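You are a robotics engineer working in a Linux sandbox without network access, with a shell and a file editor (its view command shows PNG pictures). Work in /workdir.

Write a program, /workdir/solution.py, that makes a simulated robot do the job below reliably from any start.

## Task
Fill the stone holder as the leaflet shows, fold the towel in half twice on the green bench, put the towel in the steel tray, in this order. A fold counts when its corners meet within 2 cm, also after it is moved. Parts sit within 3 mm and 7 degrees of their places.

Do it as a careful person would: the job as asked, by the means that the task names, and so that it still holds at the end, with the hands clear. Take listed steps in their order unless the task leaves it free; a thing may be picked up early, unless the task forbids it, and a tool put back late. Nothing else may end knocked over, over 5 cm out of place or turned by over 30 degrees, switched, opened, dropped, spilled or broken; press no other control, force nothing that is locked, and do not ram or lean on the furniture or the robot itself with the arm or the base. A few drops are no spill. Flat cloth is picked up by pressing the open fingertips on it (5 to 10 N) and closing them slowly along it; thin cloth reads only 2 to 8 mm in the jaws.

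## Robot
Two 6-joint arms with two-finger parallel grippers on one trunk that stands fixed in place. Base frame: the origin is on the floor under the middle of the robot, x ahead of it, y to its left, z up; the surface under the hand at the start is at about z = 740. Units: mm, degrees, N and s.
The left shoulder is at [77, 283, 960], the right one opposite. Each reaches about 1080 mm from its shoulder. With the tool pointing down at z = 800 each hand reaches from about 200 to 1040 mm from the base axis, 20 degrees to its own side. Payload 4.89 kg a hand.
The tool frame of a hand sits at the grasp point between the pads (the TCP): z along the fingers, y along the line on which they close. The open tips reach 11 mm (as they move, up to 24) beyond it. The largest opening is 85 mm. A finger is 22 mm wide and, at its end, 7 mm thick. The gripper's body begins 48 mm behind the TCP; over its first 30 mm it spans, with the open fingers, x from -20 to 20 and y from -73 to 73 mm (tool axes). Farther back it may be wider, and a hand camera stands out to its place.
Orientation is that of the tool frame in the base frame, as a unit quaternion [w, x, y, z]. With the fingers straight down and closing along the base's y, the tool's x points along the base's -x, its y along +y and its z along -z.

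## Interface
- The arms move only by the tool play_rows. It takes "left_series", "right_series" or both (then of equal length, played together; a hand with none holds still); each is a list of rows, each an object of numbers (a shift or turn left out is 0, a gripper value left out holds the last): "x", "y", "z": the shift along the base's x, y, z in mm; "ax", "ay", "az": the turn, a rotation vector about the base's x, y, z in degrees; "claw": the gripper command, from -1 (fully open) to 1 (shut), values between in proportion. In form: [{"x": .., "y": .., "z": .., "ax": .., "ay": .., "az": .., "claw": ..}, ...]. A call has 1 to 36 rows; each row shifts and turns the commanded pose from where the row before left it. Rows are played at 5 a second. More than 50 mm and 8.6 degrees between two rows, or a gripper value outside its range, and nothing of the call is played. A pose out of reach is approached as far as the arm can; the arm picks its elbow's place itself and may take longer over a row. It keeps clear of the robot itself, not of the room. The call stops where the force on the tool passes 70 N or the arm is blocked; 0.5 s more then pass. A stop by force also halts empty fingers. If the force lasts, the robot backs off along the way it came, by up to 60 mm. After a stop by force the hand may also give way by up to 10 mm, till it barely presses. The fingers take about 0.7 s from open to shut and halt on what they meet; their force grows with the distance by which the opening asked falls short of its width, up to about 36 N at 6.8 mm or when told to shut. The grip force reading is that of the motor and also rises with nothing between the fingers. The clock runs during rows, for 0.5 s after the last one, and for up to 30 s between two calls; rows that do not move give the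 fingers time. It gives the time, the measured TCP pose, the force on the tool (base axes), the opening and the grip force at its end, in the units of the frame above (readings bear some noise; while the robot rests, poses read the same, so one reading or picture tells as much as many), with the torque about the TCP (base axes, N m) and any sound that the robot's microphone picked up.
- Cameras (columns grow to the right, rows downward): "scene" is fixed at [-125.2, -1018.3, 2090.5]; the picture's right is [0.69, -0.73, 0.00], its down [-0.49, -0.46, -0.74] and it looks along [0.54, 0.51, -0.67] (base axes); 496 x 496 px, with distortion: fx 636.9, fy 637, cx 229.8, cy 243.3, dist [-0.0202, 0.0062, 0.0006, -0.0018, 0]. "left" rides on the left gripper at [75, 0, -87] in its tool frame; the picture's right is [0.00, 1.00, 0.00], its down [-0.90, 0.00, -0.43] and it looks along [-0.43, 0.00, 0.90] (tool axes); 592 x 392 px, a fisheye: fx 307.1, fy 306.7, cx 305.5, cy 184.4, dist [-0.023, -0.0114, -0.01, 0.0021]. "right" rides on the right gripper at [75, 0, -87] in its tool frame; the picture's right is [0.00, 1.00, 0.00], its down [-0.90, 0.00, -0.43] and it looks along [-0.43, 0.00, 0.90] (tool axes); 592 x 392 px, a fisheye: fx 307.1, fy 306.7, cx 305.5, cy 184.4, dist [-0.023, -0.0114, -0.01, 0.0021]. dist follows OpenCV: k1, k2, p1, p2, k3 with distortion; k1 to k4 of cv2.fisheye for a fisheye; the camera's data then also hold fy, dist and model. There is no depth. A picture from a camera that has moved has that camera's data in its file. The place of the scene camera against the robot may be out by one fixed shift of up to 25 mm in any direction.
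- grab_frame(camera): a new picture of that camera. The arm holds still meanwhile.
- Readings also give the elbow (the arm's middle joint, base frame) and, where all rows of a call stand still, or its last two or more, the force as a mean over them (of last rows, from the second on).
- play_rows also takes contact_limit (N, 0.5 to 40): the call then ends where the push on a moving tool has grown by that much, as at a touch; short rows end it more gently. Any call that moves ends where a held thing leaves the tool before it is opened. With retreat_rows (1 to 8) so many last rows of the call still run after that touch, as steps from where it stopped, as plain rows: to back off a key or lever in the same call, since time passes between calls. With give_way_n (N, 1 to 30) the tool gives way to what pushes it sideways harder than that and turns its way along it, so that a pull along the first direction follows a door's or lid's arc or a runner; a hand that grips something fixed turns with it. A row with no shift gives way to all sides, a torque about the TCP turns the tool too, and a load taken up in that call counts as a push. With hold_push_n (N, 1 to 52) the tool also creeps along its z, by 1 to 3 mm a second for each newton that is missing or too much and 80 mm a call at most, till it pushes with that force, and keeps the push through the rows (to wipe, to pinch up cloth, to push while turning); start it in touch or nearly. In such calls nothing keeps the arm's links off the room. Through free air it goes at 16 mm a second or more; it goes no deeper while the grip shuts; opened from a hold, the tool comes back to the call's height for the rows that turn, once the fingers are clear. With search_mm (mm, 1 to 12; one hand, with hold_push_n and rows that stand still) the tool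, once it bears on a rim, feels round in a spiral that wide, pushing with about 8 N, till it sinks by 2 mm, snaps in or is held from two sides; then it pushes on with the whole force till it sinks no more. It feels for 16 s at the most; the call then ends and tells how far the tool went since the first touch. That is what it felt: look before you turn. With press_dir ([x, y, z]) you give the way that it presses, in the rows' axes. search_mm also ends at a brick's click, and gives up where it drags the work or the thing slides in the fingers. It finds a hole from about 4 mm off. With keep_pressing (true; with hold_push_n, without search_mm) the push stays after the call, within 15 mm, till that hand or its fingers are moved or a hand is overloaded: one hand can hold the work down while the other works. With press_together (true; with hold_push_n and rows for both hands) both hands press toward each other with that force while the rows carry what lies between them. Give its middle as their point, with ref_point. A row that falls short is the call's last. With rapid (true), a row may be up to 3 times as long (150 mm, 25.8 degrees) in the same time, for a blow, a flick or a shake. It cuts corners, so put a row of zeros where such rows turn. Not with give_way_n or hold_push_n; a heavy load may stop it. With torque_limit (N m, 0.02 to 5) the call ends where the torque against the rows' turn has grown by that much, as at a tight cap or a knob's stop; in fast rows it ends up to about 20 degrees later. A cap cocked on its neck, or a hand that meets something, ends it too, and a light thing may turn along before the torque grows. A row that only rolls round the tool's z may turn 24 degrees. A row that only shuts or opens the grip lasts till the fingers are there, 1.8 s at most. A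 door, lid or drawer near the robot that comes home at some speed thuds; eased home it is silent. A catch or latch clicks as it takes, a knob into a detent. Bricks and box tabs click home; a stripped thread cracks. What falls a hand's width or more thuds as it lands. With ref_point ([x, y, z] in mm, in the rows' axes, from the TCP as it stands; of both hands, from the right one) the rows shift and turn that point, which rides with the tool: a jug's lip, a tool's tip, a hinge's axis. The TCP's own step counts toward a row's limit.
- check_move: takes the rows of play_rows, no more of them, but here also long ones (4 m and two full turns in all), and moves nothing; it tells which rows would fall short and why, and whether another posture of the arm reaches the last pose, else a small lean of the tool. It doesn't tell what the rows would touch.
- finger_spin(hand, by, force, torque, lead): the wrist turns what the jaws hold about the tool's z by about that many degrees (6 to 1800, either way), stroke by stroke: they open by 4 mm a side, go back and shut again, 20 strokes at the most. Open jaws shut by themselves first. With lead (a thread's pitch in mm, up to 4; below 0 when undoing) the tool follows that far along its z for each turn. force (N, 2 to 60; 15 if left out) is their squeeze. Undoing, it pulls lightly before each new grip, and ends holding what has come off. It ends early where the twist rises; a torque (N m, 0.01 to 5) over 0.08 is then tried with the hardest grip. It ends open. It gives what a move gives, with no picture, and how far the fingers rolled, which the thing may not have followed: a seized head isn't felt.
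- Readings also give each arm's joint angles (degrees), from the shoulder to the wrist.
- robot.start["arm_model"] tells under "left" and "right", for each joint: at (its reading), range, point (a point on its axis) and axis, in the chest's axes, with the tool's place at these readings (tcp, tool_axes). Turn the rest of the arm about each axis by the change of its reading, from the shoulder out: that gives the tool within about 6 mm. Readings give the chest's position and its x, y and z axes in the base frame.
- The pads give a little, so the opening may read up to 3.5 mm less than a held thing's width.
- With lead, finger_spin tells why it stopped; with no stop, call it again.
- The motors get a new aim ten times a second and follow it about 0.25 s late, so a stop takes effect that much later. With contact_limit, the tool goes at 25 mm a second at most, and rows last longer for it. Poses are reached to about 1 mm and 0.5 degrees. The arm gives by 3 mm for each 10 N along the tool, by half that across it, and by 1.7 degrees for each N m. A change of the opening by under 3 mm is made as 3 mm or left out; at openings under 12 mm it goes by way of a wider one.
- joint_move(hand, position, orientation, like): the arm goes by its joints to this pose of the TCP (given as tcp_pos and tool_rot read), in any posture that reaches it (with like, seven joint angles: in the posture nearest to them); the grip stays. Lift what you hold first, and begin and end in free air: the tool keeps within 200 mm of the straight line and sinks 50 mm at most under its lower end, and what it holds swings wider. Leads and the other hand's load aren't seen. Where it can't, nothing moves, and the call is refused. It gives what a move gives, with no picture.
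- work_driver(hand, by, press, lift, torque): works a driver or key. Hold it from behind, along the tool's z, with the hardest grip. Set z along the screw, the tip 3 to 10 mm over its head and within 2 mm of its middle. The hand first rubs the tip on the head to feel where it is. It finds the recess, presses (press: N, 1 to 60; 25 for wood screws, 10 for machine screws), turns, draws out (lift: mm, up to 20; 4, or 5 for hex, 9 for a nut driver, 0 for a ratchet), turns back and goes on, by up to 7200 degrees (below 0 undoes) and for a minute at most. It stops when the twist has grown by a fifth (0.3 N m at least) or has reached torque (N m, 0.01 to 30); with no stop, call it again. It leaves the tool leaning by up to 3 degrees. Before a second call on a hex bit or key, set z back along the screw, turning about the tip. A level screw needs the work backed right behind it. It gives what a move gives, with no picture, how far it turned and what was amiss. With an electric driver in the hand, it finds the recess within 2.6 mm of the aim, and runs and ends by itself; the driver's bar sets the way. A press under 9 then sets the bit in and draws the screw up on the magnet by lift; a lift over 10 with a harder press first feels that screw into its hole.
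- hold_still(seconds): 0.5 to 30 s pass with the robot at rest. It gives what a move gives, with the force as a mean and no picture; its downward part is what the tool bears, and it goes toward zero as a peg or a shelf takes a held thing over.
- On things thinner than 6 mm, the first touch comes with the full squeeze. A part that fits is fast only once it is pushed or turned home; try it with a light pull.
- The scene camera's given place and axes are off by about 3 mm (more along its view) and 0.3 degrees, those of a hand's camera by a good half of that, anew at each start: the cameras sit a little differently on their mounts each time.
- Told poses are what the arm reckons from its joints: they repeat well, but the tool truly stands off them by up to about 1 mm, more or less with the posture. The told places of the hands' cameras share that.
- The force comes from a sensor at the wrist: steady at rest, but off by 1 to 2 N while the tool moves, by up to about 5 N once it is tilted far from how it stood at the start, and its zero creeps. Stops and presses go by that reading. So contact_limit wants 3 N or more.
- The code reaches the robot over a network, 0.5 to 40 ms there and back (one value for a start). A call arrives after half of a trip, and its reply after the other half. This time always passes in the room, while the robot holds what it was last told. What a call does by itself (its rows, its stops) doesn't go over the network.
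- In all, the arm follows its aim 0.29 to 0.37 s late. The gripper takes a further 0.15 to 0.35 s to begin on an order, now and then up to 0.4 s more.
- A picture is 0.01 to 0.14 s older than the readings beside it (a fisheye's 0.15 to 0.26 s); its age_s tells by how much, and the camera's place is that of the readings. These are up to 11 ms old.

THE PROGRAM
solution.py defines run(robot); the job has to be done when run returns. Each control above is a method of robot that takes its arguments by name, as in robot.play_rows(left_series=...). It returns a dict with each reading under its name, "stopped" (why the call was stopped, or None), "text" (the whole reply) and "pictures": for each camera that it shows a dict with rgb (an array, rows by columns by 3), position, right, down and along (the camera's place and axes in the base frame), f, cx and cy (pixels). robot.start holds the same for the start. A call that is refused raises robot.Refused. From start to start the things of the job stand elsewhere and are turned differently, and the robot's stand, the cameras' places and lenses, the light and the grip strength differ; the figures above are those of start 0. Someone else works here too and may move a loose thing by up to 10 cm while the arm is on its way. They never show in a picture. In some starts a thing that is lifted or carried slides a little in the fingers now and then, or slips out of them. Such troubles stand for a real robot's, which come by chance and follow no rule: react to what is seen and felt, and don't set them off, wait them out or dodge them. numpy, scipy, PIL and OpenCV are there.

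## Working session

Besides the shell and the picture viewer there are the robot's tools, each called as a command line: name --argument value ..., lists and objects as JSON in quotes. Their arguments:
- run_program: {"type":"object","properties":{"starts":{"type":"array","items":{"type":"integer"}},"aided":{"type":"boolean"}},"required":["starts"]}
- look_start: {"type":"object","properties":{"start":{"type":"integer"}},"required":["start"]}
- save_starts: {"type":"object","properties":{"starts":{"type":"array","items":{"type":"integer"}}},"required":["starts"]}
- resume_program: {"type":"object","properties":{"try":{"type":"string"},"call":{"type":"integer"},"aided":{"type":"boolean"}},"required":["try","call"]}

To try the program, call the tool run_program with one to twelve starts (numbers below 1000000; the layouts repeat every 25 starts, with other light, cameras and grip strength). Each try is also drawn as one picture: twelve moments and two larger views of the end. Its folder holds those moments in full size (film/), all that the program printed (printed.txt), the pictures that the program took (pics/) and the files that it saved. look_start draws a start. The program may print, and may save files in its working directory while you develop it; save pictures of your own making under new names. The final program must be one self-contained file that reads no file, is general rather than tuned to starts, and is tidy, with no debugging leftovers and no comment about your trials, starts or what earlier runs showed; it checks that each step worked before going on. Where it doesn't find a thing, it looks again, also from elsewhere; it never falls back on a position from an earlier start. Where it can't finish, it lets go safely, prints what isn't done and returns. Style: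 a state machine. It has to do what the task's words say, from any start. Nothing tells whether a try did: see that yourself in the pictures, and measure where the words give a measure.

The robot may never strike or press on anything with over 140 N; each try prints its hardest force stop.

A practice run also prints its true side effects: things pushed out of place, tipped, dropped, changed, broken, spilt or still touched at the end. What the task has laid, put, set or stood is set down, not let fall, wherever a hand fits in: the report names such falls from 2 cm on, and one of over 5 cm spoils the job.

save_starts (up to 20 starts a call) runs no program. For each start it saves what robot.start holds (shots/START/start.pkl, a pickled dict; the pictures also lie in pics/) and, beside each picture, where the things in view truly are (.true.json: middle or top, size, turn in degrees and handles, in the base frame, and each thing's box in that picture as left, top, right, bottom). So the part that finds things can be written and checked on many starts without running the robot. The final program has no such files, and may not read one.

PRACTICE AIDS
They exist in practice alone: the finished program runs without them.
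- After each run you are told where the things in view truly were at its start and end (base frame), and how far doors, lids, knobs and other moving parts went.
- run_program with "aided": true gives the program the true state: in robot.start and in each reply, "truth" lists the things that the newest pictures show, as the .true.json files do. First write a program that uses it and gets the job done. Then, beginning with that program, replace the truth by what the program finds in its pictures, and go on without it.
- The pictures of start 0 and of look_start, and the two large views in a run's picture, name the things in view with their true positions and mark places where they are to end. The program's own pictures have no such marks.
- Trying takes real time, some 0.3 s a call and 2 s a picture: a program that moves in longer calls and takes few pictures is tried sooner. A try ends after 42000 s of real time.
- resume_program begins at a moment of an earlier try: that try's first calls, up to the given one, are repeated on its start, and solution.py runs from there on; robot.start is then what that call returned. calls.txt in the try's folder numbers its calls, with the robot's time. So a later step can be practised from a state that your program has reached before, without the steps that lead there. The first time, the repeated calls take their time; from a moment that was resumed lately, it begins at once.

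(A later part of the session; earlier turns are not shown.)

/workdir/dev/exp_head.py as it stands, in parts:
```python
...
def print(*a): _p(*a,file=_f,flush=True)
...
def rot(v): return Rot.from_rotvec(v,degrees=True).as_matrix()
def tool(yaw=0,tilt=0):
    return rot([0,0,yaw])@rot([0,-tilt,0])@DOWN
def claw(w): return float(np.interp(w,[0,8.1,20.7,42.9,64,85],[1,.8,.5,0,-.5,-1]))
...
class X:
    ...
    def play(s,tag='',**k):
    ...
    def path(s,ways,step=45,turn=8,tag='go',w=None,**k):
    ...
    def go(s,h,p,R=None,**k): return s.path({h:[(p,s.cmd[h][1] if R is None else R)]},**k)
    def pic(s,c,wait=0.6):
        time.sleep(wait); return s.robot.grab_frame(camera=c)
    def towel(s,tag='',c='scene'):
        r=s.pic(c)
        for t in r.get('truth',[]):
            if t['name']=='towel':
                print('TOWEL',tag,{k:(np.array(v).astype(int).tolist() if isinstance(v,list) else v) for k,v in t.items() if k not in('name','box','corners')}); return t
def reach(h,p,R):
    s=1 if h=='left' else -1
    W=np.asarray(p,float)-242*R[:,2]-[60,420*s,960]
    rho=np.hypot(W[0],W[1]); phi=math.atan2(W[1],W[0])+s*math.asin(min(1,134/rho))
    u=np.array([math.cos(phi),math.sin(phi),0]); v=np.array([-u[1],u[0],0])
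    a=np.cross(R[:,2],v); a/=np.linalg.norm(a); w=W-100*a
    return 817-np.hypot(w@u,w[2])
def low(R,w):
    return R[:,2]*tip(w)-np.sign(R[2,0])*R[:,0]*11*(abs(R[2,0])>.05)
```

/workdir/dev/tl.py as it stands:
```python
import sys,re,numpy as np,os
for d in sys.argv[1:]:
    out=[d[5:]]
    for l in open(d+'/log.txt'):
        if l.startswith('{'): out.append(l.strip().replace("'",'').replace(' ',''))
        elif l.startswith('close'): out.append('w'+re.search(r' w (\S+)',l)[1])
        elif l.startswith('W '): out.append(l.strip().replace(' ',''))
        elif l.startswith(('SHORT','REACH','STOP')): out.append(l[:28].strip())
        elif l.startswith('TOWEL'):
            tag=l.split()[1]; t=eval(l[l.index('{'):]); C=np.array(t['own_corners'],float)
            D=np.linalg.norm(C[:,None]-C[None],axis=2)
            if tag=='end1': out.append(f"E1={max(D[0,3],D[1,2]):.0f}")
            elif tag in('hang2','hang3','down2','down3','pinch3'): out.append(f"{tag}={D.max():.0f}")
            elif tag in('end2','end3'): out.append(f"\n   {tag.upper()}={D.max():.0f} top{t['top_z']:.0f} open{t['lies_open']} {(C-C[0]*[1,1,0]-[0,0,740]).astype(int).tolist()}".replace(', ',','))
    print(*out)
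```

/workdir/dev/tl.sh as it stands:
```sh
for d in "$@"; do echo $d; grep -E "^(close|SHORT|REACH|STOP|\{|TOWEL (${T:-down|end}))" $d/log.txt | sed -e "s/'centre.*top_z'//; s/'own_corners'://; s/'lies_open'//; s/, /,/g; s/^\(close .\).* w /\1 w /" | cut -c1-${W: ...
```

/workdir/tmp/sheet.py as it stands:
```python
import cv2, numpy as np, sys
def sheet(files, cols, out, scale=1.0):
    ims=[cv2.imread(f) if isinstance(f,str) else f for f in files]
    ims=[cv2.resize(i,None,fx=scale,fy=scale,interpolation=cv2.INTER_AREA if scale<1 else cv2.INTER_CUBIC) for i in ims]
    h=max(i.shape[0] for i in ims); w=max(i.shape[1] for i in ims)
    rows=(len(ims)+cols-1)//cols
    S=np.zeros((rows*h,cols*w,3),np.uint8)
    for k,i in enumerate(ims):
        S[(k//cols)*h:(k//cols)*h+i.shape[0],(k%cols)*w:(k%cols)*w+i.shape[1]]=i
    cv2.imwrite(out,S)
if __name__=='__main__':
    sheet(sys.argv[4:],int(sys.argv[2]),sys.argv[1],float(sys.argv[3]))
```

View /workdir/tmp/a.png

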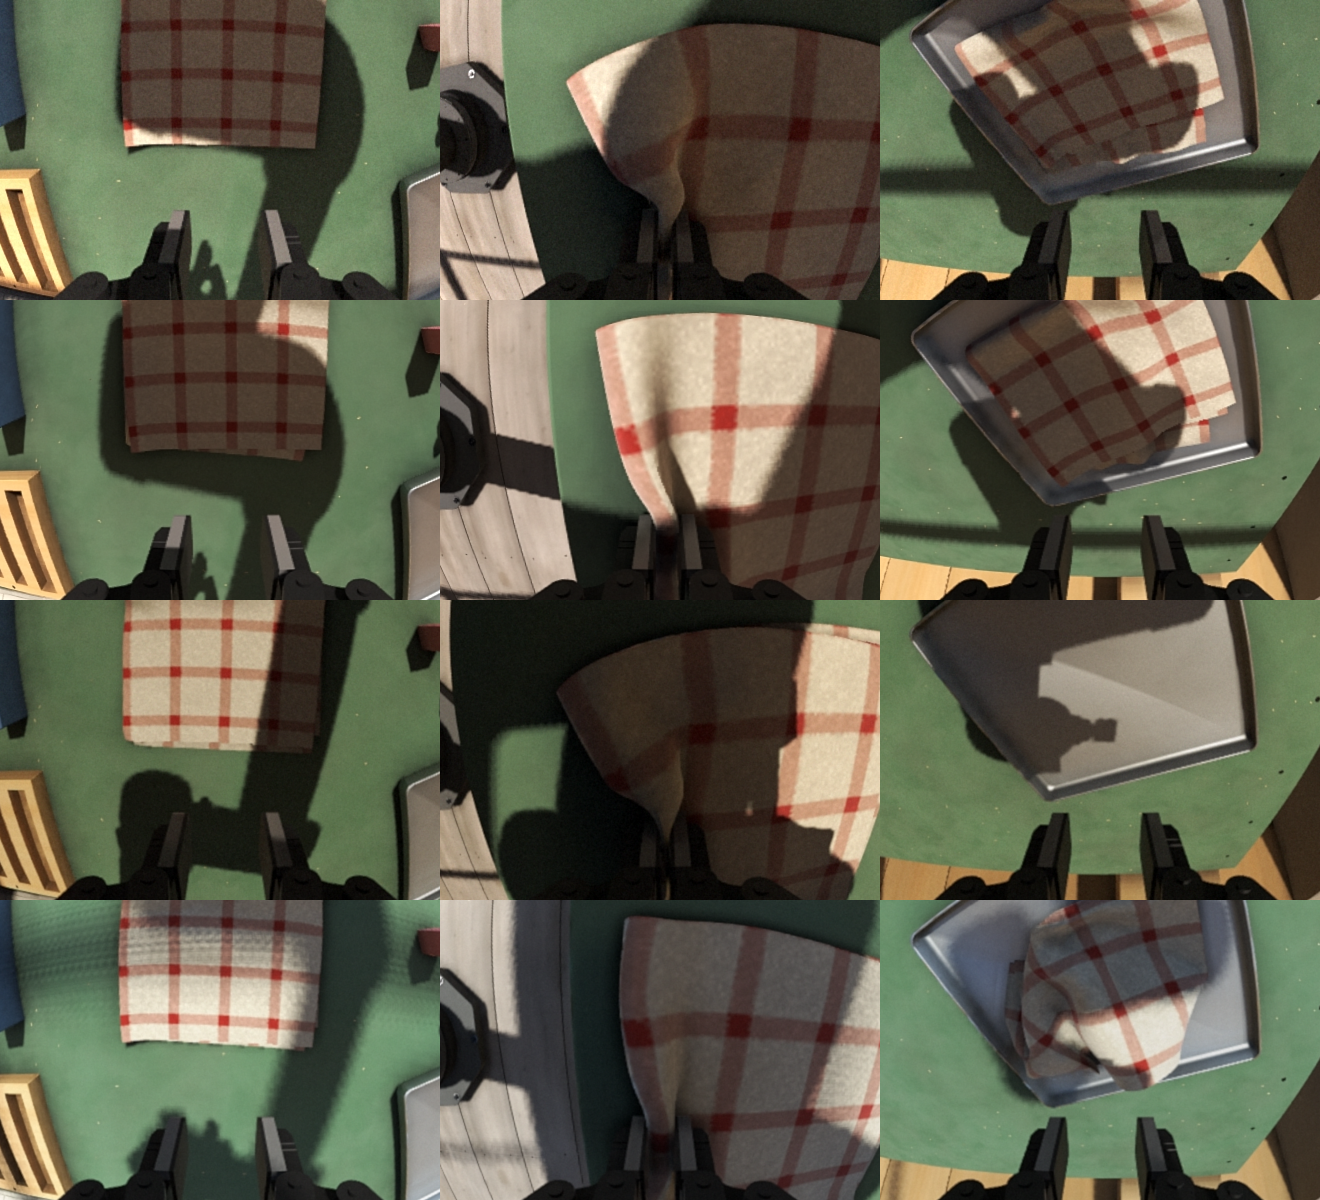

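```bash
cd /workdir
cat > dev/exp_q.py <<'EOF'
KEYS=[605.3]+[672.3, 624.1, 514.5, 622.4, 625.7, 618.6, 559.6]
def variant(robot): return int(np.argmin(np.abs(np.array(KEYS)-robot.start['left_tcp_pos'][0])))
def thing(r,name): return next((t for t in r['truth'] if t['name']==name),None)
S={'left':1,'right':-1}; UP=np.array([0,0,1.])
def dv(a): return np.array([math.cos(math.radians(a)),math.sin(math.radians(a)),0])
def az(v): return math.degrees(math.atan2(v[1],v[0]))
def lean(a,t): return rot(t*np.cross(UP,dv(a)))
def cam(a): return tool(a-180)
def pinch(x,spec,w,force=6,last=0):
    P={h:np.array(c,float)-low(R,w) for h,(c,R,s) in spec.items()}
    x.path({h:[(P[h]+[0,0,60],spec[h][1])] for h in spec},w=w,tag='')
    x.path({h:[(P[h]+[0,0,7],spec[h][1])] for h in spec},step=25,tag='')
    x.play('press',**{h+'_series':[{}]*6 for h in spec},hold_push_n=force,press_dir=[0,0,-1])
    ws=list(np.linspace(w,13,round((w-13)/7)+1))+[last]
    x.play('close',**{h+'_series':[dict(claw=claw(v),x=spec[h][2][0]*(p-v)/w,y=spec[h][2][1]*(p-v)/w) for p,v in zip(ws,ws[1:])]+[{}]*2 for h in spec},hold_push_n=force,press_dir=[0,0,-1])
def hang_lay(x,hands,n0,end,n1,L,slope=1.25,tilt=20,hi=20,rel=10,floor=741,step=20,name='',extra={},wopen=30,out=22):
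    G={h:x.cmd[h][0]+x.cmd[h][1][:,2]*24 for h in hands}; R0={h:x.cmd[h][1] for h in hands}
    m=np.mean([G[h] for h in hands],0); d=dv(n1)
    def way(h,c,z,k,t):
        a=n0+(n1-n0)*k; Q=rot([0,0,a-n0]); e=extra.get(h,(0,0,0))
        R=lean(a,t+e[2]*k)@Q@lean(e[0],e[1]*k)@R0[h]
        off=Q@(G[h]-m); p=np.array([c[0]+off[0],c[1]+off[1],floor+z])-R[:,2]*24
        if reach(h,p,R)<12: print('REACH',h,p.round(),round(reach(h,p,R)))
        return p,R
    end=np.r_[end[:2],0]; top=L+18; c0=end-d*slope*(top-rel); m1=m+(c0-m)*.3
    x.path({h:[way(h,m,L*.6,0,0),way(h,m1,top+10,.3,hi*.3),way(h,c0,top+10,1,hi)] for h in hands},step=25,tag='hang')
    x.towel('hang'+name); print('W',[x.r[h+'_width'] for h in hands])
    x.path({h:[way(h,c0,top,1,hi),way(h,end,rel,1,tilt)] for h in hands},step=step,tag='laid'); x.towel('down'+name)
    x.path({h:[way(h,end,rel+4,1,tilt)] for h in hands},w=wopen,tag='')
    x.play('',**{h+'_series':[{}]*3 for h in hands})
    x.path({h:[way(h,end+d*out,rel+30,1,tilt),way(h,end+d*out,100,1,tilt*.5)] for h in hands},step=25,tag='')
def fold1(x,C,w=36,side=20,xe=845,skew=0,**k):
    M={'left':(C[0]+C[3])/2,'right':(C[1]+C[2])/2}
    u=M['left']-M['right']; u[2]=0; u/=np.linalg.norm(u); a=az(u)-90
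    spec={h:(M[h]-S[h]*(side*u-skew*dv(a)),cam(a+180-90*S[h]),np.zeros(3)) for h in S}
    x.path({h:[(spec[h][0]+[0,0,130],spec[h][1])] for h in S},tag='',w=w)
    pinch(x,spec,w); yc=C[:,1].mean()-25
    hang_lay(x,list(S),a,[xe,yc],0,183-w/2,name='1',tilt=4,hi=0,out=15,**k)
    x.path({'left':[([830,yc,930],tool())],'right':[([560,yc-150,950],tool(0,25))]},tag=''); return x.towel('end1','left')
def fold2(x,C,kind='a',w=40,over=18,force=7,last=0,off=0,**k):
    A=(C[0]+C[3])/2; B=(C[1]+C[2])/2; n=az(A-B); d=dv(n-90); o=(A+B)/2-dv(n)*off; o[2]=742
    if kind=='a':
        spec={'left':(o+d*(180-over),lean(n-90,5)@cam(n),-d*w/2),'right':(o+d*over,lean(n+180,20)@lean(n+90,6)@cam(n+180),d*w/2)}
        kk=dict(extra={'right':(n+90,18,15)},L=155,tilt=28,hi=20,wopen=30,out=25)
    else:
        spec={'left':(o+d*(180-over),cam(n+90),np.zeros(3)),'right':(o+d*over,lean(n+90,25)@cam(n+90),np.zeros(3))}
        kk=dict(L=159-w/2,tilt=22,hi=20)
    kk.update(k)
    x.path({h:[(spec[h][0]+[0,0,130],spec[h][1])] for h in S},tag='',w=w)
    pinch(x,spec,w,force,last); x.towel('pinch2','left'); x.pic('right',0)
    hang_lay(x,list(S),n,[(o+d*90)[0],170],90,name='2',floor=743,**kk)
    x.path({'right':[([520,0,950],tool(0,25))]},tag='');x.path({'left':[([830,130,930],tool())]},tag=''); return x.towel('end2','left')
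def drag(x,t,tray,w=40,force=7,inset=24,high=65,step=15):
    Q=np.array(t['corners'],float); print('rect',Q.tolist()); F=np.array(t['own_corners']).mean(0)
    C=Q[np.argmax(np.linalg.norm(Q-F,axis=1))]; a=az(C-F); c=C-dv(a)*inset; c[2]=745
    R=cam(a+90); h='left'
    x.go(h,c+[0,0,130],R,tag='',w=w); pinch(x,{h:(c,R,np.zeros(3))},w,force); x.towel('pinch3','left')
    T=np.array(tray['top']); b=tray['yaw']+135; e=T+dv(b)*100; mid=T-dv(b)*90
    def way(p,z,a,t): 
        R=lean(180,t)@cam(a+90); p=np.array([p[0],p[1],741+z])-R[:,2]*24
        if reach(h,p,R)<12: print('REACH',h,p.round(),round(reach(h,p,R)))
        return p,R
    a1=az(mid-c)
    x.path({h:[way(c+dv(a)*25,high*.7,a,0),way(mid,high,(a1+b)/2,5),way(T,high,b,15)]},step=step,tag=''); x.towel('hang3','left'); print('W',x.r['left_width'])
    x.path({h:[way(e-dv(b)*40,high*.8,b,22),way(e,18,b,25)]},step=step,tag=''); x.towel('down3')
    x.play('',left_series=[dict(claw=claw(26))]+[{}]*3)
    x.path({h:[way(e,70,b,25)]},step=20,tag='')
    x.go(h,T+[-20,0,170],tool(0,25),tag=''); return x.towel('end3','left')
EOF
cat dev/exp_head.py dev/exp_q.py > solution.py; cat >> solution.py <<'EOF'
def run(robot):
    x=X(robot); t=x.towel('start'); C=np.array(t['own_corners']); tray=thing(robot.start,'cloth tray')
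    v,u=[(dict(),dict()),(dict(w=50,over=24,last=3),dict(high=90)),(dict(kind='b',w=60,last=3,force=14),dict(high=50)),(dict(over=28,force=10),dict())][variant(robot)]
    print(v,u); t=fold1(x,C); t=fold2(x,np.array(t['own_corners']),**v)
    C=np.array(t['own_corners'])
    if np.ptp(C,axis=0).max()<45: drag(x,t,tray,**u)
EOF
```

```text
(no output)
```

run_program --starts '[6,31,56,81]' --aided true

```text
start 6: the program ran to its end; ended at 63 s after 32 calls; force stops 0; side effects: none; picture: runs/016_start6/film.png
truly, at the start (base frame, mm): coarse water stone middle [720.0, -101.0, 765.0], turned -85.0 degrees; medium water stone middle [722.0, -172.0, 765.0], turned -106.0 degrees; fine water stone middle [773.0, -241.0, 765.0], turned -79.0 degrees; leather strop middle [753.0, -305.0, 763.0], turned -100.0 degrees; long slip stone middle [829.0, -379.0, 762.0], turned 56.0 degrees; short slip stone middle [682.0, -367.0, 762.0], turned -128.0 degrees; rubbing stone middle [699.0, 555.0, 767.0], turned 157.0 degrees; polishing bar middle [706.0, 342.0, 770.0], turned 109.0 degrees; honing oil flask middle [745.0, 397.0, 790.0], turned 76.0 degrees; towel middle [855.0, 130.0, 742.0], its own corners [[678.0, 286.0, 741.0], [678.0, -26.0, 741.0], [1033.0, -25.0, 741.0], [1033.0, 286.0, 742.0]], 96% lying open; green bench top [985.0, 130.0, 740.0], turned -90.0 degrees; cloth tray top [934.0, 474.0, 744.0], turned -68.0 degrees
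truly, at the end (base frame, mm): coarse water stone middle [720.0, -101.0, 765.0], turned -85.0 degrees; medium water stone middle [722.0, -172.0, 765.0], turned -106.0 degrees; fine water stone middle [773.0, -241.0, 765.0], turned -79.0 degrees; leather strop middle [753.0, -305.0, 763.0], turned -100.0 degrees; long slip stone middle [829.0, -379.0, 762.0], turned 56.0 degrees; short slip stone middle [682.0, -367.0, 762.0], turned -128.0 degrees; rubbing stone middle [699.0, 555.0, 767.0], turned 157.0 degrees; polishing bar middle [706.0, 342.0, 770.0], turned 109.0 degrees; honing oil flask middle [745.0, 397.0, 790.0], turned 76.0 degrees; towel middle [821.0, 75.0, 749.0], its own corners [[825.0, 57.0, 742.0], [825.0, -37.0, 741.0], [850.0, -28.0, 741.0], [823.0, 51.0, 741.0]], 26% lying open; green bench top [985.0, 130.0, 740.0], turned -90.0 degrees; cloth tray top [934.0, 474.0, 744.0], turned -68.0 degrees; steel tray middle [934.0, 474.0, 751.0], turned -68.0 degrees

start 31: the program ran to its end; ended at 64 s after 32 calls; force stops 0; side effects: none; picture: runs/016_start31/film.png
truly, at the start (base frame, mm): coarse water stone middle [720.0, -101.0, 765.0], turned -85.0 degrees; medium water stone middle [722.0, -172.0, 765.0], turned -106.0 degrees; fine water stone middle [773.0, -241.0, 765.0], turned -79.0 degrees; leather strop middle [753.0, -305.0, 763.0], turned -100.0 degrees; long slip stone middle [829.0, -379.0, 762.0], turned 56.0 degrees; short slip stone middle [682.0, -367.0, 762.0], turned -128.0 degrees; rubbing stone middle [699.0, 555.0, 767.0], turned 157.0 degrees; polishing bar middle [706.0, 342.0, 770.0], turned 109.0 degrees; honing oil flask middle [745.0, 397.0, 790.0], turned 76.0 degrees; towel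 middle [855.0, 130.0, 742.0], its own corners [[678.0, 286.0, 741.0], [678.0, -26.0, 741.0], [1033.0, -25.0, 741.0], [1033.0, 286.0, 742.0]], 96% lying open; green bench top [985.0, 130.0, 740.0], turned -90.0 degrees; cloth tray top [934.0, 474.0, 744.0], turned -68.0 degrees; steel tray middle [934.0, 474.0, 751.0], turned -68.0 degrees
truly, at the end (base frame, mm): coarse water stone middle [720.0, -101.0, 765.0], turned -85.0 degrees; medium water stone middle [722.0, -172.0, 765.0], turned -106.0 degrees; fine water stone middle [773.0, -241.0, 765.0], turned -79.0 degrees; leather strop middle [753.0, -305.0, 763.0], turned -100.0 degrees; long slip stone middle [829.0, -379.0, 762.0], turned 56.0 degrees; short slip stone middle [682.0, -367.0, 762.0], turned -128.0 degrees; rubbing stone middle [699.0, 555.0, 767.0], turned 157.0 degrees; polishing bar middle [706.0, 342.0, 770.0], turned 109.0 degrees; honing oil flask middle [745.0, 397.0, 790.0], turned 76.0 degrees; towel middle [758.0, 121.0, 751.0], its own corners [[655.0, 105.0, 742.0], [658.0, 70.0, 743.0], [660.0, 55.0, 741.0], [674.0, 86.0, 741.0]], 27% lying open; green bench top [985.0, 130.0, 740.0], turned -90.0 degrees; cloth tray top [934.0, 474.0, 744.0], turned -68.0 degrees; steel tray middle [934.0, 474.0, 751.0], turned -68.0 degrees

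start 56: the program ran to its end; ended at 91 s after 46 calls; force stops 0; side effects: none; picture: runs/016_start56/film.png
truly, at the start (base frame, mm): coarse water stone middle [720.0, -101.0, 765.0], turned -85.0 degrees; medium water stone middle [722.0, -172.0, 765.0], turned -106.0 degrees; fine water stone middle [773.0, -241.0, 765.0], turned -79.0 degrees; leather strop middle [753.0, -305.0, 763.0], turned -100.0 degrees; long slip stone middle [829.0, -379.0, 762.0], turned 56.0 degrees; short slip stone middle [682.0, -367.0, 762.0], turned -128.0 degrees; rubbing stone middle [699.0, 555.0, 767.0], turned 157.0 degrees; polishing bar middle [706.0, 342.0, 770.0], turned 109.0 degrees; honing oil flask middle [745.0, 397.0, 790.0], turned 76.0 degrees; towel middle [855.0, 130.0, 742.0], its own corners [[678.0, 286.0, 741.0], [678.0, -26.0, 741.0], [1033.0, -25.0, 741.0], [1033.0, 286.0, 742.0]], 96% lying open; green bench top [985.0, 130.0, 740.0], turned -90.0 degrees; cloth tray top [934.0, 474.0, 744.0], turned -68.0 degrees
truly, at the end (base frame, mm): coarse water stone middle [720.0, -101.0, 765.0], turned -85.0 degrees; medium water stone middle [722.0, -172.0, 765.0], turned -106.0 degrees; fine water stone middle [773.0, -241.0, 765.0], turned -79.0 degrees; leather strop middle [753.0, -305.0, 763.0], turned -100.0 degrees; long slip stone middle [829.0, -379.0, 762.0], turned 56.0 degrees; short slip stone middle [682.0, -367.0, 762.0], turned -128.0 degrees; rubbing stone middle [699.0, 555.0, 767.0], turned 157.0 degrees; polishing bar middle [706.0, 342.0, 770.0], turned 109.0 degrees; honing oil flask middle [745.0, 397.0, 790.0], turned 76.0 degrees; towel middle [944.0, 494.0, 748.0], its own corners [[898.0,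 389.0, 745.0], [911.0, 385.0, 748.0], [926.0, 378.0, 745.0], [901.0, 390.0, 748.0]], 27% lying open; green bench top [985.0, 130.0, 740.0], turned -90.0 degrees; cloth tray top [934.0, 474.0, 744.0], turned -68.0 degrees; steel tray middle [934.0, 474.0, 751.0], turned -68.0 degrees

start 81: the program ran to its end; ended at 93 s after 46 calls; force stops 0; side effects: none; picture: runs/016_start81/film.png
truly, at the start (base frame, mm): coarse water stone middle [720.0, -101.0, 765.0], turned -85.0 degrees; medium water stone middle [722.0, -172.0, 765.0], turned -106.0 degrees; fine water stone middle [773.0, -241.0, 765.0], turned -79.0 degrees; leather strop middle [753.0, -305.0, 763.0], turned -100.0 degrees; long slip stone middle [829.0, -379.0, 762.0], turned 56.0 degrees; short slip stone middle [682.0, -367.0, 762.0], turned -128.0 degrees; rubbing stone middle [699.0, 555.0, 767.0], turned 157.0 degrees; polishing bar middle [706.0, 342.0, 770.0], turned 109.0 degrees; honing oil flask middle [745.0, 397.0, 790.0], turned 76.0 degrees; towel middle [855.0, 130.0, 742.0], its own corners [[678.0, 286.0, 741.0], [678.0, -26.0, 741.0], [1033.0, -25.0, 741.0], [1033.0, 286.0, 742.0]], 96% lying open; green bench top [985.0, 130.0, 740.0], turned -90.0 degrees; cloth tray top [934.0, 474.0, 744.0], turned -68.0 degrees
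truly, at the end (base frame, mm): coarse water stone middle [720.0, -101.0, 765.0], turned -85.0 degrees; medium water stone middle [722.0, -172.0, 765.0], turned -106.0 degrees; fine water stone middle [773.0, -241.0, 765.0], turned -79.0 degrees; leather strop middle [753.0, -305.0, 763.0], turned -100.0 degrees; long slip stone middle [829.0, -379.0, 762.0], turned 56.0 degrees; short slip stone middle [682.0, -367.0, 762.0], turned -128.0 degrees; rubbing stone middle [699.0, 555.0, 767.0], turned 157.0 degrees; polishing bar middle [706.0, 342.0, 770.0], turned 109.0 degrees; honing oil flask middle [745.0, 397.0, 790.0], turned 76.0 degrees; towel middle [951.0, 497.0, 751.0], its own corners [[922.0, 413.0, 745.0], [923.0, 364.0, 746.0], [927.0, 364.0, 745.0], [939.0, 414.0, 745.0]], 29% lying open; green bench top [985.0, 130.0, 740.0], turned -90.0 degrees; cloth tray top [934.0, 474.0, 744.0], turned -68.0 degrees; steel tray middle [934.0, 474.0, 751.0], turned -68.0 degrees
```

```bash
cd /workdir; python dev/tl.py runs/016*
```

```text
016_start31 {w:50,over:24,last:3}{high:90} w2.5 w3.2 W[2.5,2.9] E1=6 w4.8 w4.4 SHORT left 10.0 [822. -31. 9 SHORT right 8.0 [711. -23. 9 hang2=50 W[3.6,4.4] STOP stopped in row 15 (left down2=50 
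   END2=50 top789 open0.27 [[0,0,2],[3,-35,3],[5,-50,1],[19,-19,1]]
016_start56 {kind:b,w:60,last:3,force:14}{high:50} w2.8 w2.4 W[2.8,2.4] E1=8 w3.5 w5.9 SHORT right 9.0 [696.   8. 9 hang2=31 W[3.5,4.5] down2=29 
   END2=29 top762 open0.27 [[0,0,1],[8,-9,5],[17,-24,1],[2,0,4]] SHORT left 8.0 [830. 170. 87 w4.9 pinch3=29 hang3=29 W4.5 down3=30 
   END3=30 top774 open0.27 [[0,0,5],[13,-4,8],[28,-11,5],[3,1,8]]
016_start6 {}{} w2.4 w2.4 W[2.4,2.4] E1=9 w4.8 w0.0 hang2=104 W[2.1,0.0] down2=95 
   END2=94 top771 open0.26 [[0,0,2],[0,-94,1],[25,-85,1],[-2,-6,1]]
016_start81 {over:28,force:10}{} w2.4 w2.4 W[2.4,2.4] E1=6 w4.4 w4.8 SHORT left 11.0 [824. -30. 9 SHORT right 9.0 [714. -24. 9 hang2=48 W[3.6,4.8] down2=42 
   END2=43 top775 open0.27 [[0,0,1],[-21,-37,1],[-14,-29,1],[9,-6,1]] w4.4 pinch3=48 hang3=58 W3.6 down3=53 
   END3=53 top778 open0.29 [[0,0,5],[1,-49,6],[5,-49,5],[17,1,5]]
```

```bash
cd /workdir; python - <<'EOF'
import sys,glob,cv2; sys.path.insert(0,'tmp')
from sheet import sheet
fs=[]
for s in(56,81):
    L=sorted(glob.glob(f'runs/016_start{s}/pics/*left.png')); R=sorted(glob.glob(f'runs/016_start{s}/pics/*right.png')); fs+=[L[1],R[1],L[3],L[4],L[5],L[6]]
sheet([cv2.imread(f)[0:330,60:540] for f in fs],3,'tmp/a.png',.85)
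EOF
grep -E "TOWEL (end1|pinch2|hang2|down2|end2)" runs/016_start56/log.txt | sed -e "s/'centre.*top_z'//; s/'own_corners'://; s/'lies_open'//; s/, /,/g"
```

```text
TOWEL end1 {: 755.0, [[682,266,742],[679,-51,741],[685,-56,741],[684,262,741]],: 0.51}
TOWEL pinch2 {: 770.0, [[684,240,743],[675,-17,742],[683,-30,741],[686,237,741]],: 0.42}
TOWEL hang2 {: 915.0, [[673,5,755],[682,-24,761],[691,-18,745],[678,-1,756]],: 0.06}
TOWEL down2 {: 773.0, [[665,48,741],[673,40,744],[682,24,741],[667,48,744]],: 0.25}
TOWEL end2 {: 762.0, [[665,48,741],[673,39,745],[682,24,741],[667,48,744]],: 0.27}
```

View /workdir/tmp/a.png

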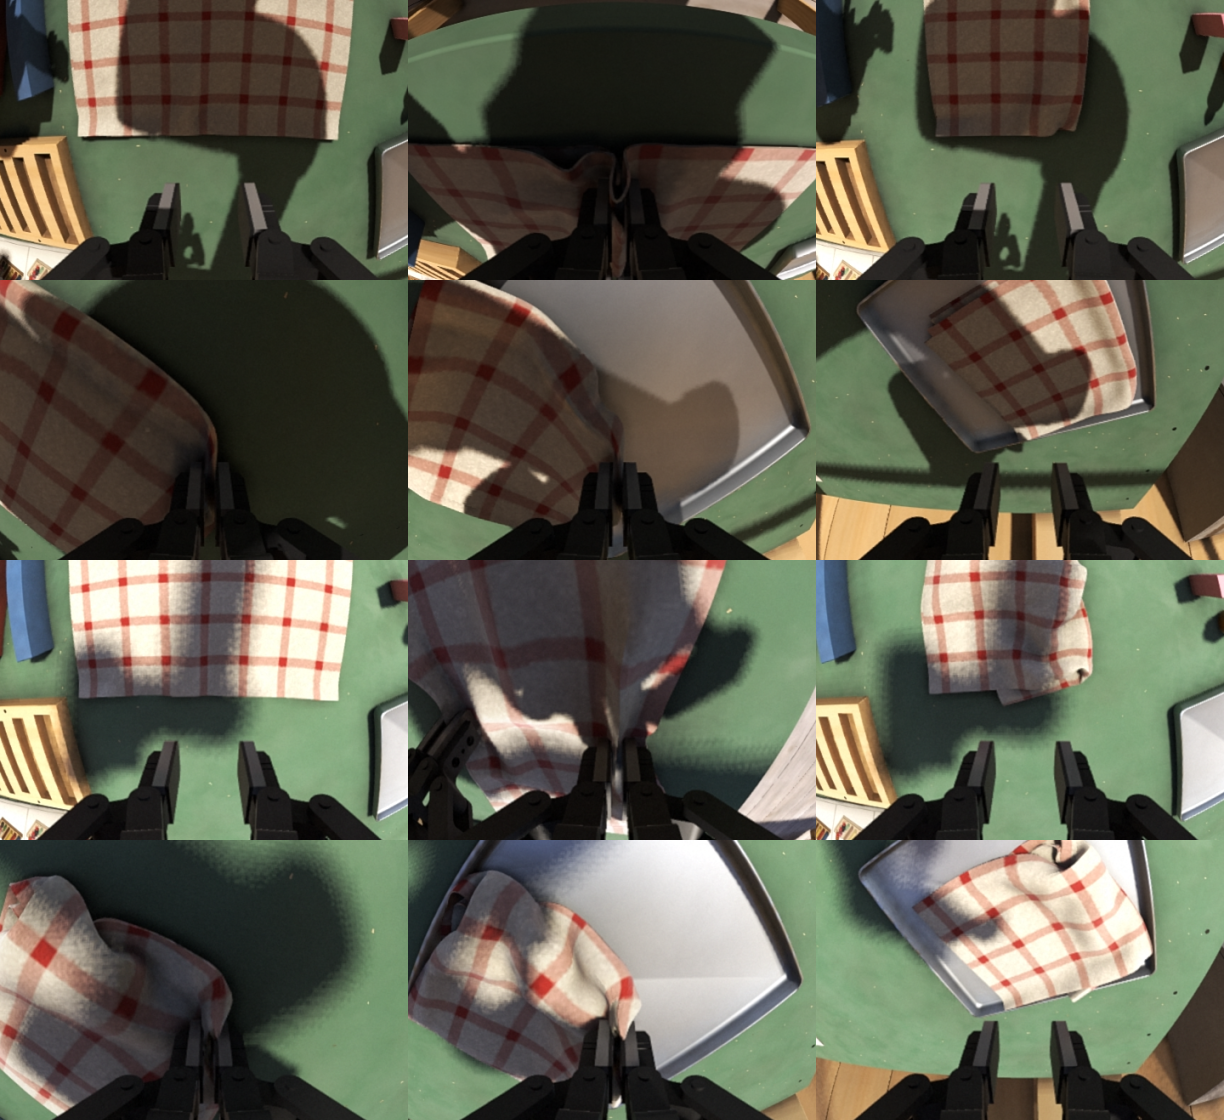

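```bash
cd /workdir
grep -n "" runs/016_start6/calls.txt | sed -n 13,18p | tr '\n' ';'
cat > dev/exp_p2.py <<'EOF'
def corners(x,c='scene'):
    t=thing(x.pic(c,0.3),'towel')
    if t is None: t=thing(x.pic('right',0),'towel')
    return np.array(t['own_corners'])
def iron(x):
    C=corners(x); xe=C[:,0].mean()+35; Y={'left':min(C[0,1],C[3,1])-28,'right':max(C[1,1],C[2,1])+28}
    need=max(0,318-(C[0,1]+C[3,1]-C[1,1]-C[2,1])/2)/2+2
    R={h:tool(0) for h in S}
    x.path({h:[([xe,Y[h],830],R[h]),([xe,Y[h],774],R[h])] for h in S},w=16,tag='')
    k=dict(hold_push_n=10,press_dir=[0,0,-1]); n=int(need/6)+1
    x.play('',**{h+'_series':[{}]*5+[dict(y=S[h]*need/n)]*n+[{}] for h in S},**k)
    x.path({h:[(x.cmd[h][0]+[0,0,60],R[h])] for h in S},tag='')
    x.go('left',[720,380,900],tag='')
def trial(x,w=60,force=14,step=7,over=18,last=3,tilt=25):
    C=corners(x); R=tool(0,tilt); h='right'; c=C.mean(0); c[0]+=over; c[2]=743
    P=c-low(R,w)
    x.go(h,P+[0,0,60],R,w=w,tag=''); x.go(h,P+[0,0,6],R,tag='')
    k=dict(hold_push_n=force,press_dir=[0,0,-1])
    x.play('',right_series=[{}]*7,**k)
    ws=list(np.linspace(w,13,round((w-13)/step)+1)[1:])+[last]
    x.play('',right_series=[dict(claw=claw(v)) for v in ws]+[{}]*2,**k); a=x.r['right_width']
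    C1=corners(x,'right'); Q=x.cmd[h][0]
    x.go(h,Q+[0,0,45],step=12,tag=''); b=x.r['right_width']; C2=corners(x,'right')
    mv=lambda D:((D-C)[:,1]*[-1,1,1,-1]).astype(int)[[0,3,1,2]].tolist()
    print('T',f'w{w} f{force} st{step} o{over} l{last} t{tilt}',a,b,'span',int(C[0,1]-C[1,1]),int(C[3,1]-C[2,1]),mv(C1),mv(C2))
    x.go(h,Q+[0,0,8],step=15,tag=''); x.play('',right_series=[dict(claw=claw(40))]+[{}]*2)
    x.go(h,P+[0,0,70],tag=''); iron(x)
EOF
cat dev/exp_head.py dev/exp_q.py dev/exp_p2.py > solution.py; cat >> solution.py <<'EOF'
def run(robot):
    x=X(robot); x.go('left',[720,380,900],tag='')
    V=[dict(),dict(tilt=0),dict(w=48),dict(w=48,tilt=0),dict(force=8),dict(step=50),dict(over=5),dict(over=40),dict(force=25),dict(last=6),dict(w=40,tilt=0),dict()]
    for v in V: trial(x,**v)
EOF
```

```text
13:13 29.3 s play_rows;14:14 32.5 s play_rows;15:15 33.1 s grab_frame;16:16 36.2 s play_rows;17:17 37.4 s play_rows;18:18 38.6 s play_rows;
```

resume_program --try "016_start6" --call 14 --aided true

```text
start 6: the program crashed; ended at 197 s after 111 calls; force stops 0; side effects: stone towel on the floor; picture: runs/017_start6/film.png
truly, at the start (base frame, mm): coarse water stone middle [720.0, -101.0, 765.0], turned -85.0 degrees; medium water stone middle [722.0, -172.0, 765.0], turned -106.0 degrees; fine water stone middle [773.0, -241.0, 765.0], turned -79.0 degrees; leather strop middle [753.0, -305.0, 763.0], turned -100.0 degrees; long slip stone middle [829.0, -379.0, 762.0], turned 56.0 degrees; short slip stone middle [682.0, -367.0, 762.0], turned -128.0 degrees; rubbing stone middle [699.0, 555.0, 767.0], turned 157.0 degrees; polishing bar middle [706.0, 342.0, 770.0], turned 109.0 degrees; honing oil flask middle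 [745.0, 397.0, 790.0], turned 76.0 degrees; towel middle [855.0, 130.0, 742.0], its own corners [[678.0, 286.0, 741.0], [678.0, -26.0, 741.0], [1033.0, -25.0, 741.0], [1033.0, 286.0, 742.0]], 96% lying open; green bench top [985.0, 130.0, 740.0], turned -90.0 degrees; cloth tray top [934.0, 474.0, 744.0], turned -68.0 degrees
truly, at the end (base frame, mm): coarse water stone middle [720.0, -101.0, 765.0], turned -85.0 degrees; medium water stone middle [722.0, -172.0, 765.0], turned -106.0 degrees; fine water stone middle [773.0, -241.0, 765.0], turned -79.0 degrees; leather strop middle [753.0, -305.0, 763.0], turned -100.0 degrees; long slip stone middle [829.0, -379.0, 762.0], turned 56.0 degrees; short slip stone middle [682.0, -367.0, 762.0], turned -128.0 degrees; rubbing stone middle [699.0, 555.0, 767.0], turned 157.0 degrees; polishing bar middle [706.0, 342.0, 770.0], turned 109.0 degrees; honing oil flask middle [745.0, 397.0, 790.0], turned 76.0 degrees; towel middle [611.0, 117.0, 15.0], its own corners [[636.0, 6.0, 1.0], [534.0, 84.0, 2.0], [525.0, 186.0, 2.0], [664.0, 0.0, 2.0]], 24% lying open; green bench top [985.0, 130.0, 740.0], turned -90.0 degrees; cloth tray top [934.0, 474.0, 744.0], turned -68.0 degrees; steel tray middle [934.0, 474.0, 751.0], turned -68.0 degrees
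Traceback (most recent call last):
  File "solution.py", line 164, in run
    for v in V: trial(x,**v)
                ~~~~~^^^^^^^
  File "solution.py", line 160, in trial
    x.go(h,P+[0,0,70],tag=''); iron(x)
                               ~~~~^^^
  File "solution.py", line 144, in iron
    x.play('',**{h+'_series':[{}]*5+[dict(y=S[h]*need/n)]*n+[{}] for h in S},**k)
    ~~~~~~^^^^^^^^^^^^^^^^^^^^^^^^^^^^^^^^^^^^^^^^^^^^^^^^^^^^^^^^^^^^^^^^^^^^^^^
  File "solution.py", line 22, in play
    s.r=s.robot.play_rows(**k)
        ~~~~~~~~~~~~~~~~~^^^^^
Refused: the rows must be a list of 1 to 36 entries
```

```bash
cd /workdir; grep -hE "^(T |STOP|SHORT)" runs/017*/log.txt | sed -e "s/'//g; s/, /,/g" | cut -c1-100 | head -24
```

```text
SHORT right 9.0 [706. 108. 813.] les: [33.9,52.1,0.0,74.3,147.2,103.4,31.3]
T w60 f14 st7 o18 l3 t25 4.5 4.5 span 318 318 [33,27,50,38] [48,42,57,44]
SHORT right 9.0 [678. 108. 811.] gles: [31.2,54.1,0.0,60.6,114.5,90.6,31.2]
T w60 f14 st7 o18 l3 t0 8.1 8.1 span 312 316 [29,28,30,29] [37,31,33,31]
SHORT right 8.0 [662. 107. 813.] les: [35.9,48.7,0.0,80.9,149.5,104.6,33.7]
T w48 f14 st7 o18 l3 t25 5.7 3.9 span 314 314 [27,22,30,21] [45,34,44,30]
SHORT right 8.0 [641. 105. 811.] gles: [32.2,50.3,0.0,67.7,117.3,90.1,31.9]
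T w48 f14 st7 o18 l3 t0 9.9 9.6 span 309 311 [22,20,22,18] [32,20,32,18]
T w60 f8 st7 o18 l3 t25 3.3 3.3 span 309 313 [48,39,32,27] [84,64,48,35]
T w60 f14 st50 o18 l3 t25 13.2 3.6 span 306 305 [64,52,45,34] [105,90,63,33]
STOP stopped in row 2 (right hand): the held thing left the tool; the commanded pose is now the meas
T w60 f14 st7 o5 l3 t25 2.7 2.7 span -78 -186 [0,0,0,0] [0,0,0,0]
STOP stopped in row 6 (left hand): the arm was blocked (arm near the other arm); the commanded pose 
```

```bash
cd /workdir; python - <<'EOF'
import sys,glob,cv2; sys.path.insert(0,'tmp')
from sheet import sheet
R=sorted(glob.glob('runs/017_start6/pics/*right.png')); print([r[-13:-10] for r in R])
def f(p):
    im=cv2.imread(p)[70:290,130:480].astype(float); return (255*(im/255)**.6).astype('uint8')
sheet([f(p) for p in R[-18:][:12]] if 0 else [f(p) for p in R[1:13]],4,'tmp/a.png',1.05)
EOF
```

```text
['028', '030', '047', '049', '066', '068', '085', '087', '104', '106', '122', '124', '138', '140']
```

View /workdir/tmp/a.png

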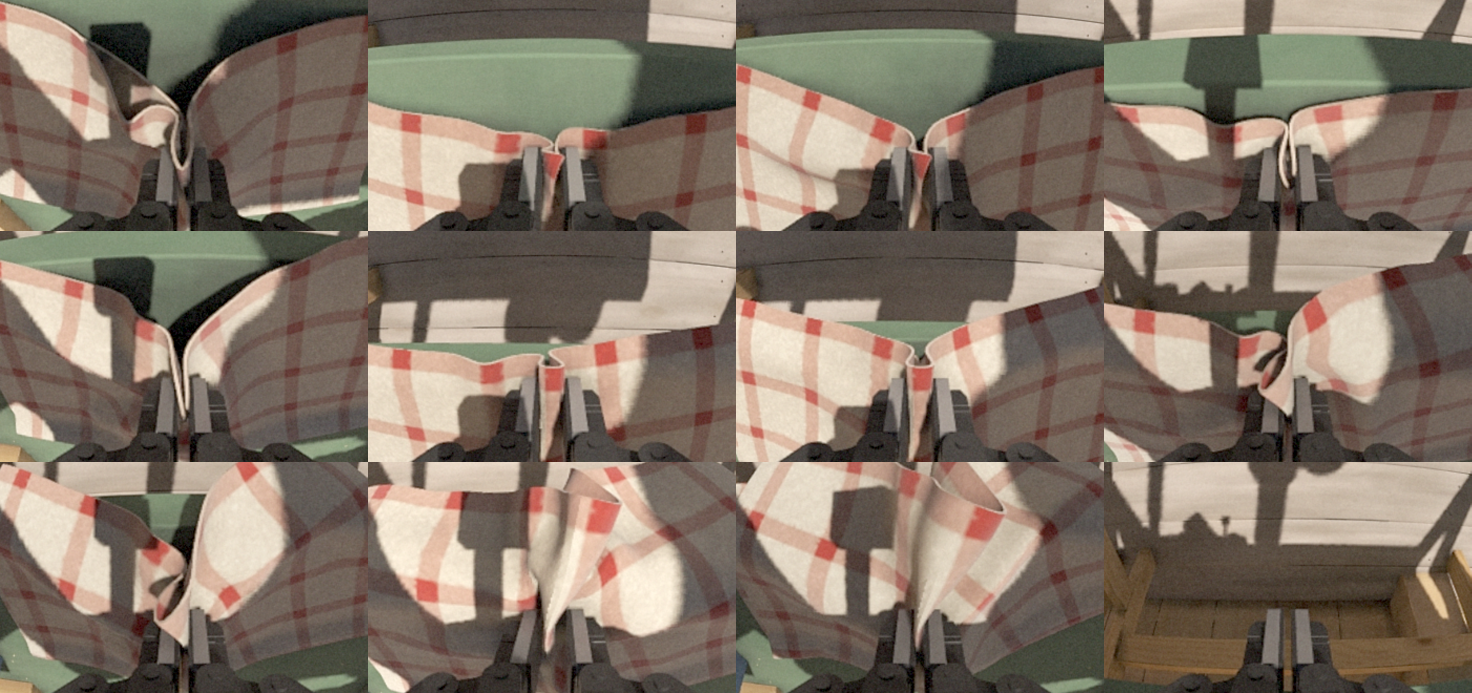

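```bash
cd /workdir
cat dev/exp_head.py dev/exp_q.py > solution.py; cat >> solution.py <<'EOF'
def run(robot):
    x=X(robot)
    def rows(h,P):
        out=[];cur=x.cmd[h]
        for p,R in P:
            out.append(dict(zip(('x','y','z','ax','ay','az'),map(float,np.r_[p-cur[0],Rot.from_matrix(R@cur[1].T).as_rotvec(degrees=True)])))); cur=(p,R)
        return out
    for c in([790,100,765],[740,-40,765],[740,150,765]):
        for half in(70,80):
            s=''
            for th in(12,16,20,25,30,35,40,50):
                c=np.array(c,float); d=dv(th)*half
                L=[(c+d+[0,150,100],cam(90)),(c+d+[0,150,100],cam(th)),(c+d,cam(th))]; R=[(c-d+[0,-150,100],cam(180))]+[(c-d+[0,-150,100],cam(th+180)),(c-d,cam(th+180))]
                t=robot.check_move(left_series=rows('left',L),right_series=rows('right',R))['text']
                s+=f" {th}:{'X' if 'short' in t and 'no row' not in t.lower() else 'ok'}"
                if half==70 and c[1]==100 and th in(12,25,50): print(t[:330])
            print(c,half,s)
EOF
```

```text
(no output)
```

run_program --starts '[6]' --aided true

```text
start 6: the program ran to its end; ended at 0 s after 48 calls; force stops 0; side effects: none; picture: runs/018_start6/film.png
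truly, at the start (base frame, mm): coarse water stone middle [720.0, -101.0, 765.0], turned -85.0 degrees; medium water stone middle [722.0, -172.0, 765.0], turned -106.0 degrees; fine water stone middle [773.0, -241.0, 765.0], turned -79.0 degrees; leather strop middle [753.0, -305.0, 763.0], turned -100.0 degrees; long slip stone middle [829.0, -379.0, 762.0], turned 56.0 degrees; short slip stone middle [682.0, -367.0, 762.0], turned -128.0 degrees; rubbing stone middle [699.0, 555.0, 767.0], turned 157.0 degrees; polishing bar middle [706.0, 342.0, 770.0], turned 109.0 degrees; honing oil flask middle [745.0, 397.0, 790.0], turned 76.0 degrees; towel middle [855.0, 130.0, 742.0], its own corners [[678.0, 286.0, 741.0], [678.0, -26.0, 741.0], [1033.0, -25.0, 741.0], [1033.0, 286.0, 742.0]], 96% lying open; green bench top [985.0, 130.0, 740.0], turned -90.0 degrees; cloth tray top [934.0, 474.0, 744.0], turned -68.0 degrees
truly, at the end (base frame, mm): coarse water stone middle [720.0, -101.0, 765.0], turned -85.0 degrees; medium water stone middle [722.0, -172.0, 765.0], turned -106.0 degrees; fine water stone middle [773.0, -241.0, 765.0], turned -79.0 degrees; leather strop middle [753.0, -305.0, 763.0], turned -100.0 degrees; long slip stone middle [829.0, -379.0, 762.0], turned 56.0 degrees; short slip stone middle [682.0, -367.0, 762.0], turned -128.0 degrees; rubbing stone middle [699.0, 555.0, 767.0], turned 157.0 degrees; polishing bar middle [706.0, 342.0, 770.0], turned 109.0 degrees; honing oil flask middle [745.0, 397.0, 790.0], turned 76.0 degrees; towel middle [855.0, 130.0, 742.0], its own corners [[678.0, 286.0, 741.0], [678.0, -26.0, 741.0], [1033.0, -25.0, 741.0], [1033.0, 286.0, 742.0]], 96% lying open; green bench top [985.0, 130.0, 740.0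], turned -90.0 degrees; cloth tray top [934.0, 474.0, 744.0], turned -68.0 degrees
```

```bash
cd /workdir; cat runs/018*/log.txt
```

```text
left hand would fall short: row 3 (row 3: the arm would meet the other arm; short by 21.0 mm and 0.0 degrees; another posture of the arm reaches the last pose)
right hand would fall short: row 3 (row 3: the arm would meet the other arm; short by 11.0 mm and 0.0 degrees; another posture of the arm reaches the last pose)
every row is in reach
every row is in reach
[790. 100. 765.] 70  12:X 16:ok 20:X 25:ok 30:ok 35:ok 40:ok 50:ok
[790. 100. 765.] 80  12:ok 16:X 20:ok 25:ok 30:ok 35:ok 40:ok 50:ok
[740. -40. 765.] 70  12:X 16:ok 20:ok 25:ok 30:ok 35:ok 40:ok 50:ok
[740. -40. 765.] 80  12:ok 16:ok 20:ok 25:ok 30:ok 35:ok 40:ok 50:ok
[740. 150. 765.] 70  12:X 16:X 20:ok 25:X 30:ok 35:ok 40:ok 50:ok
[740. 150. 765.] 80  12:X 16:ok 20:X 25:ok 30:ok 35:ok 40:ok 50:ok
```

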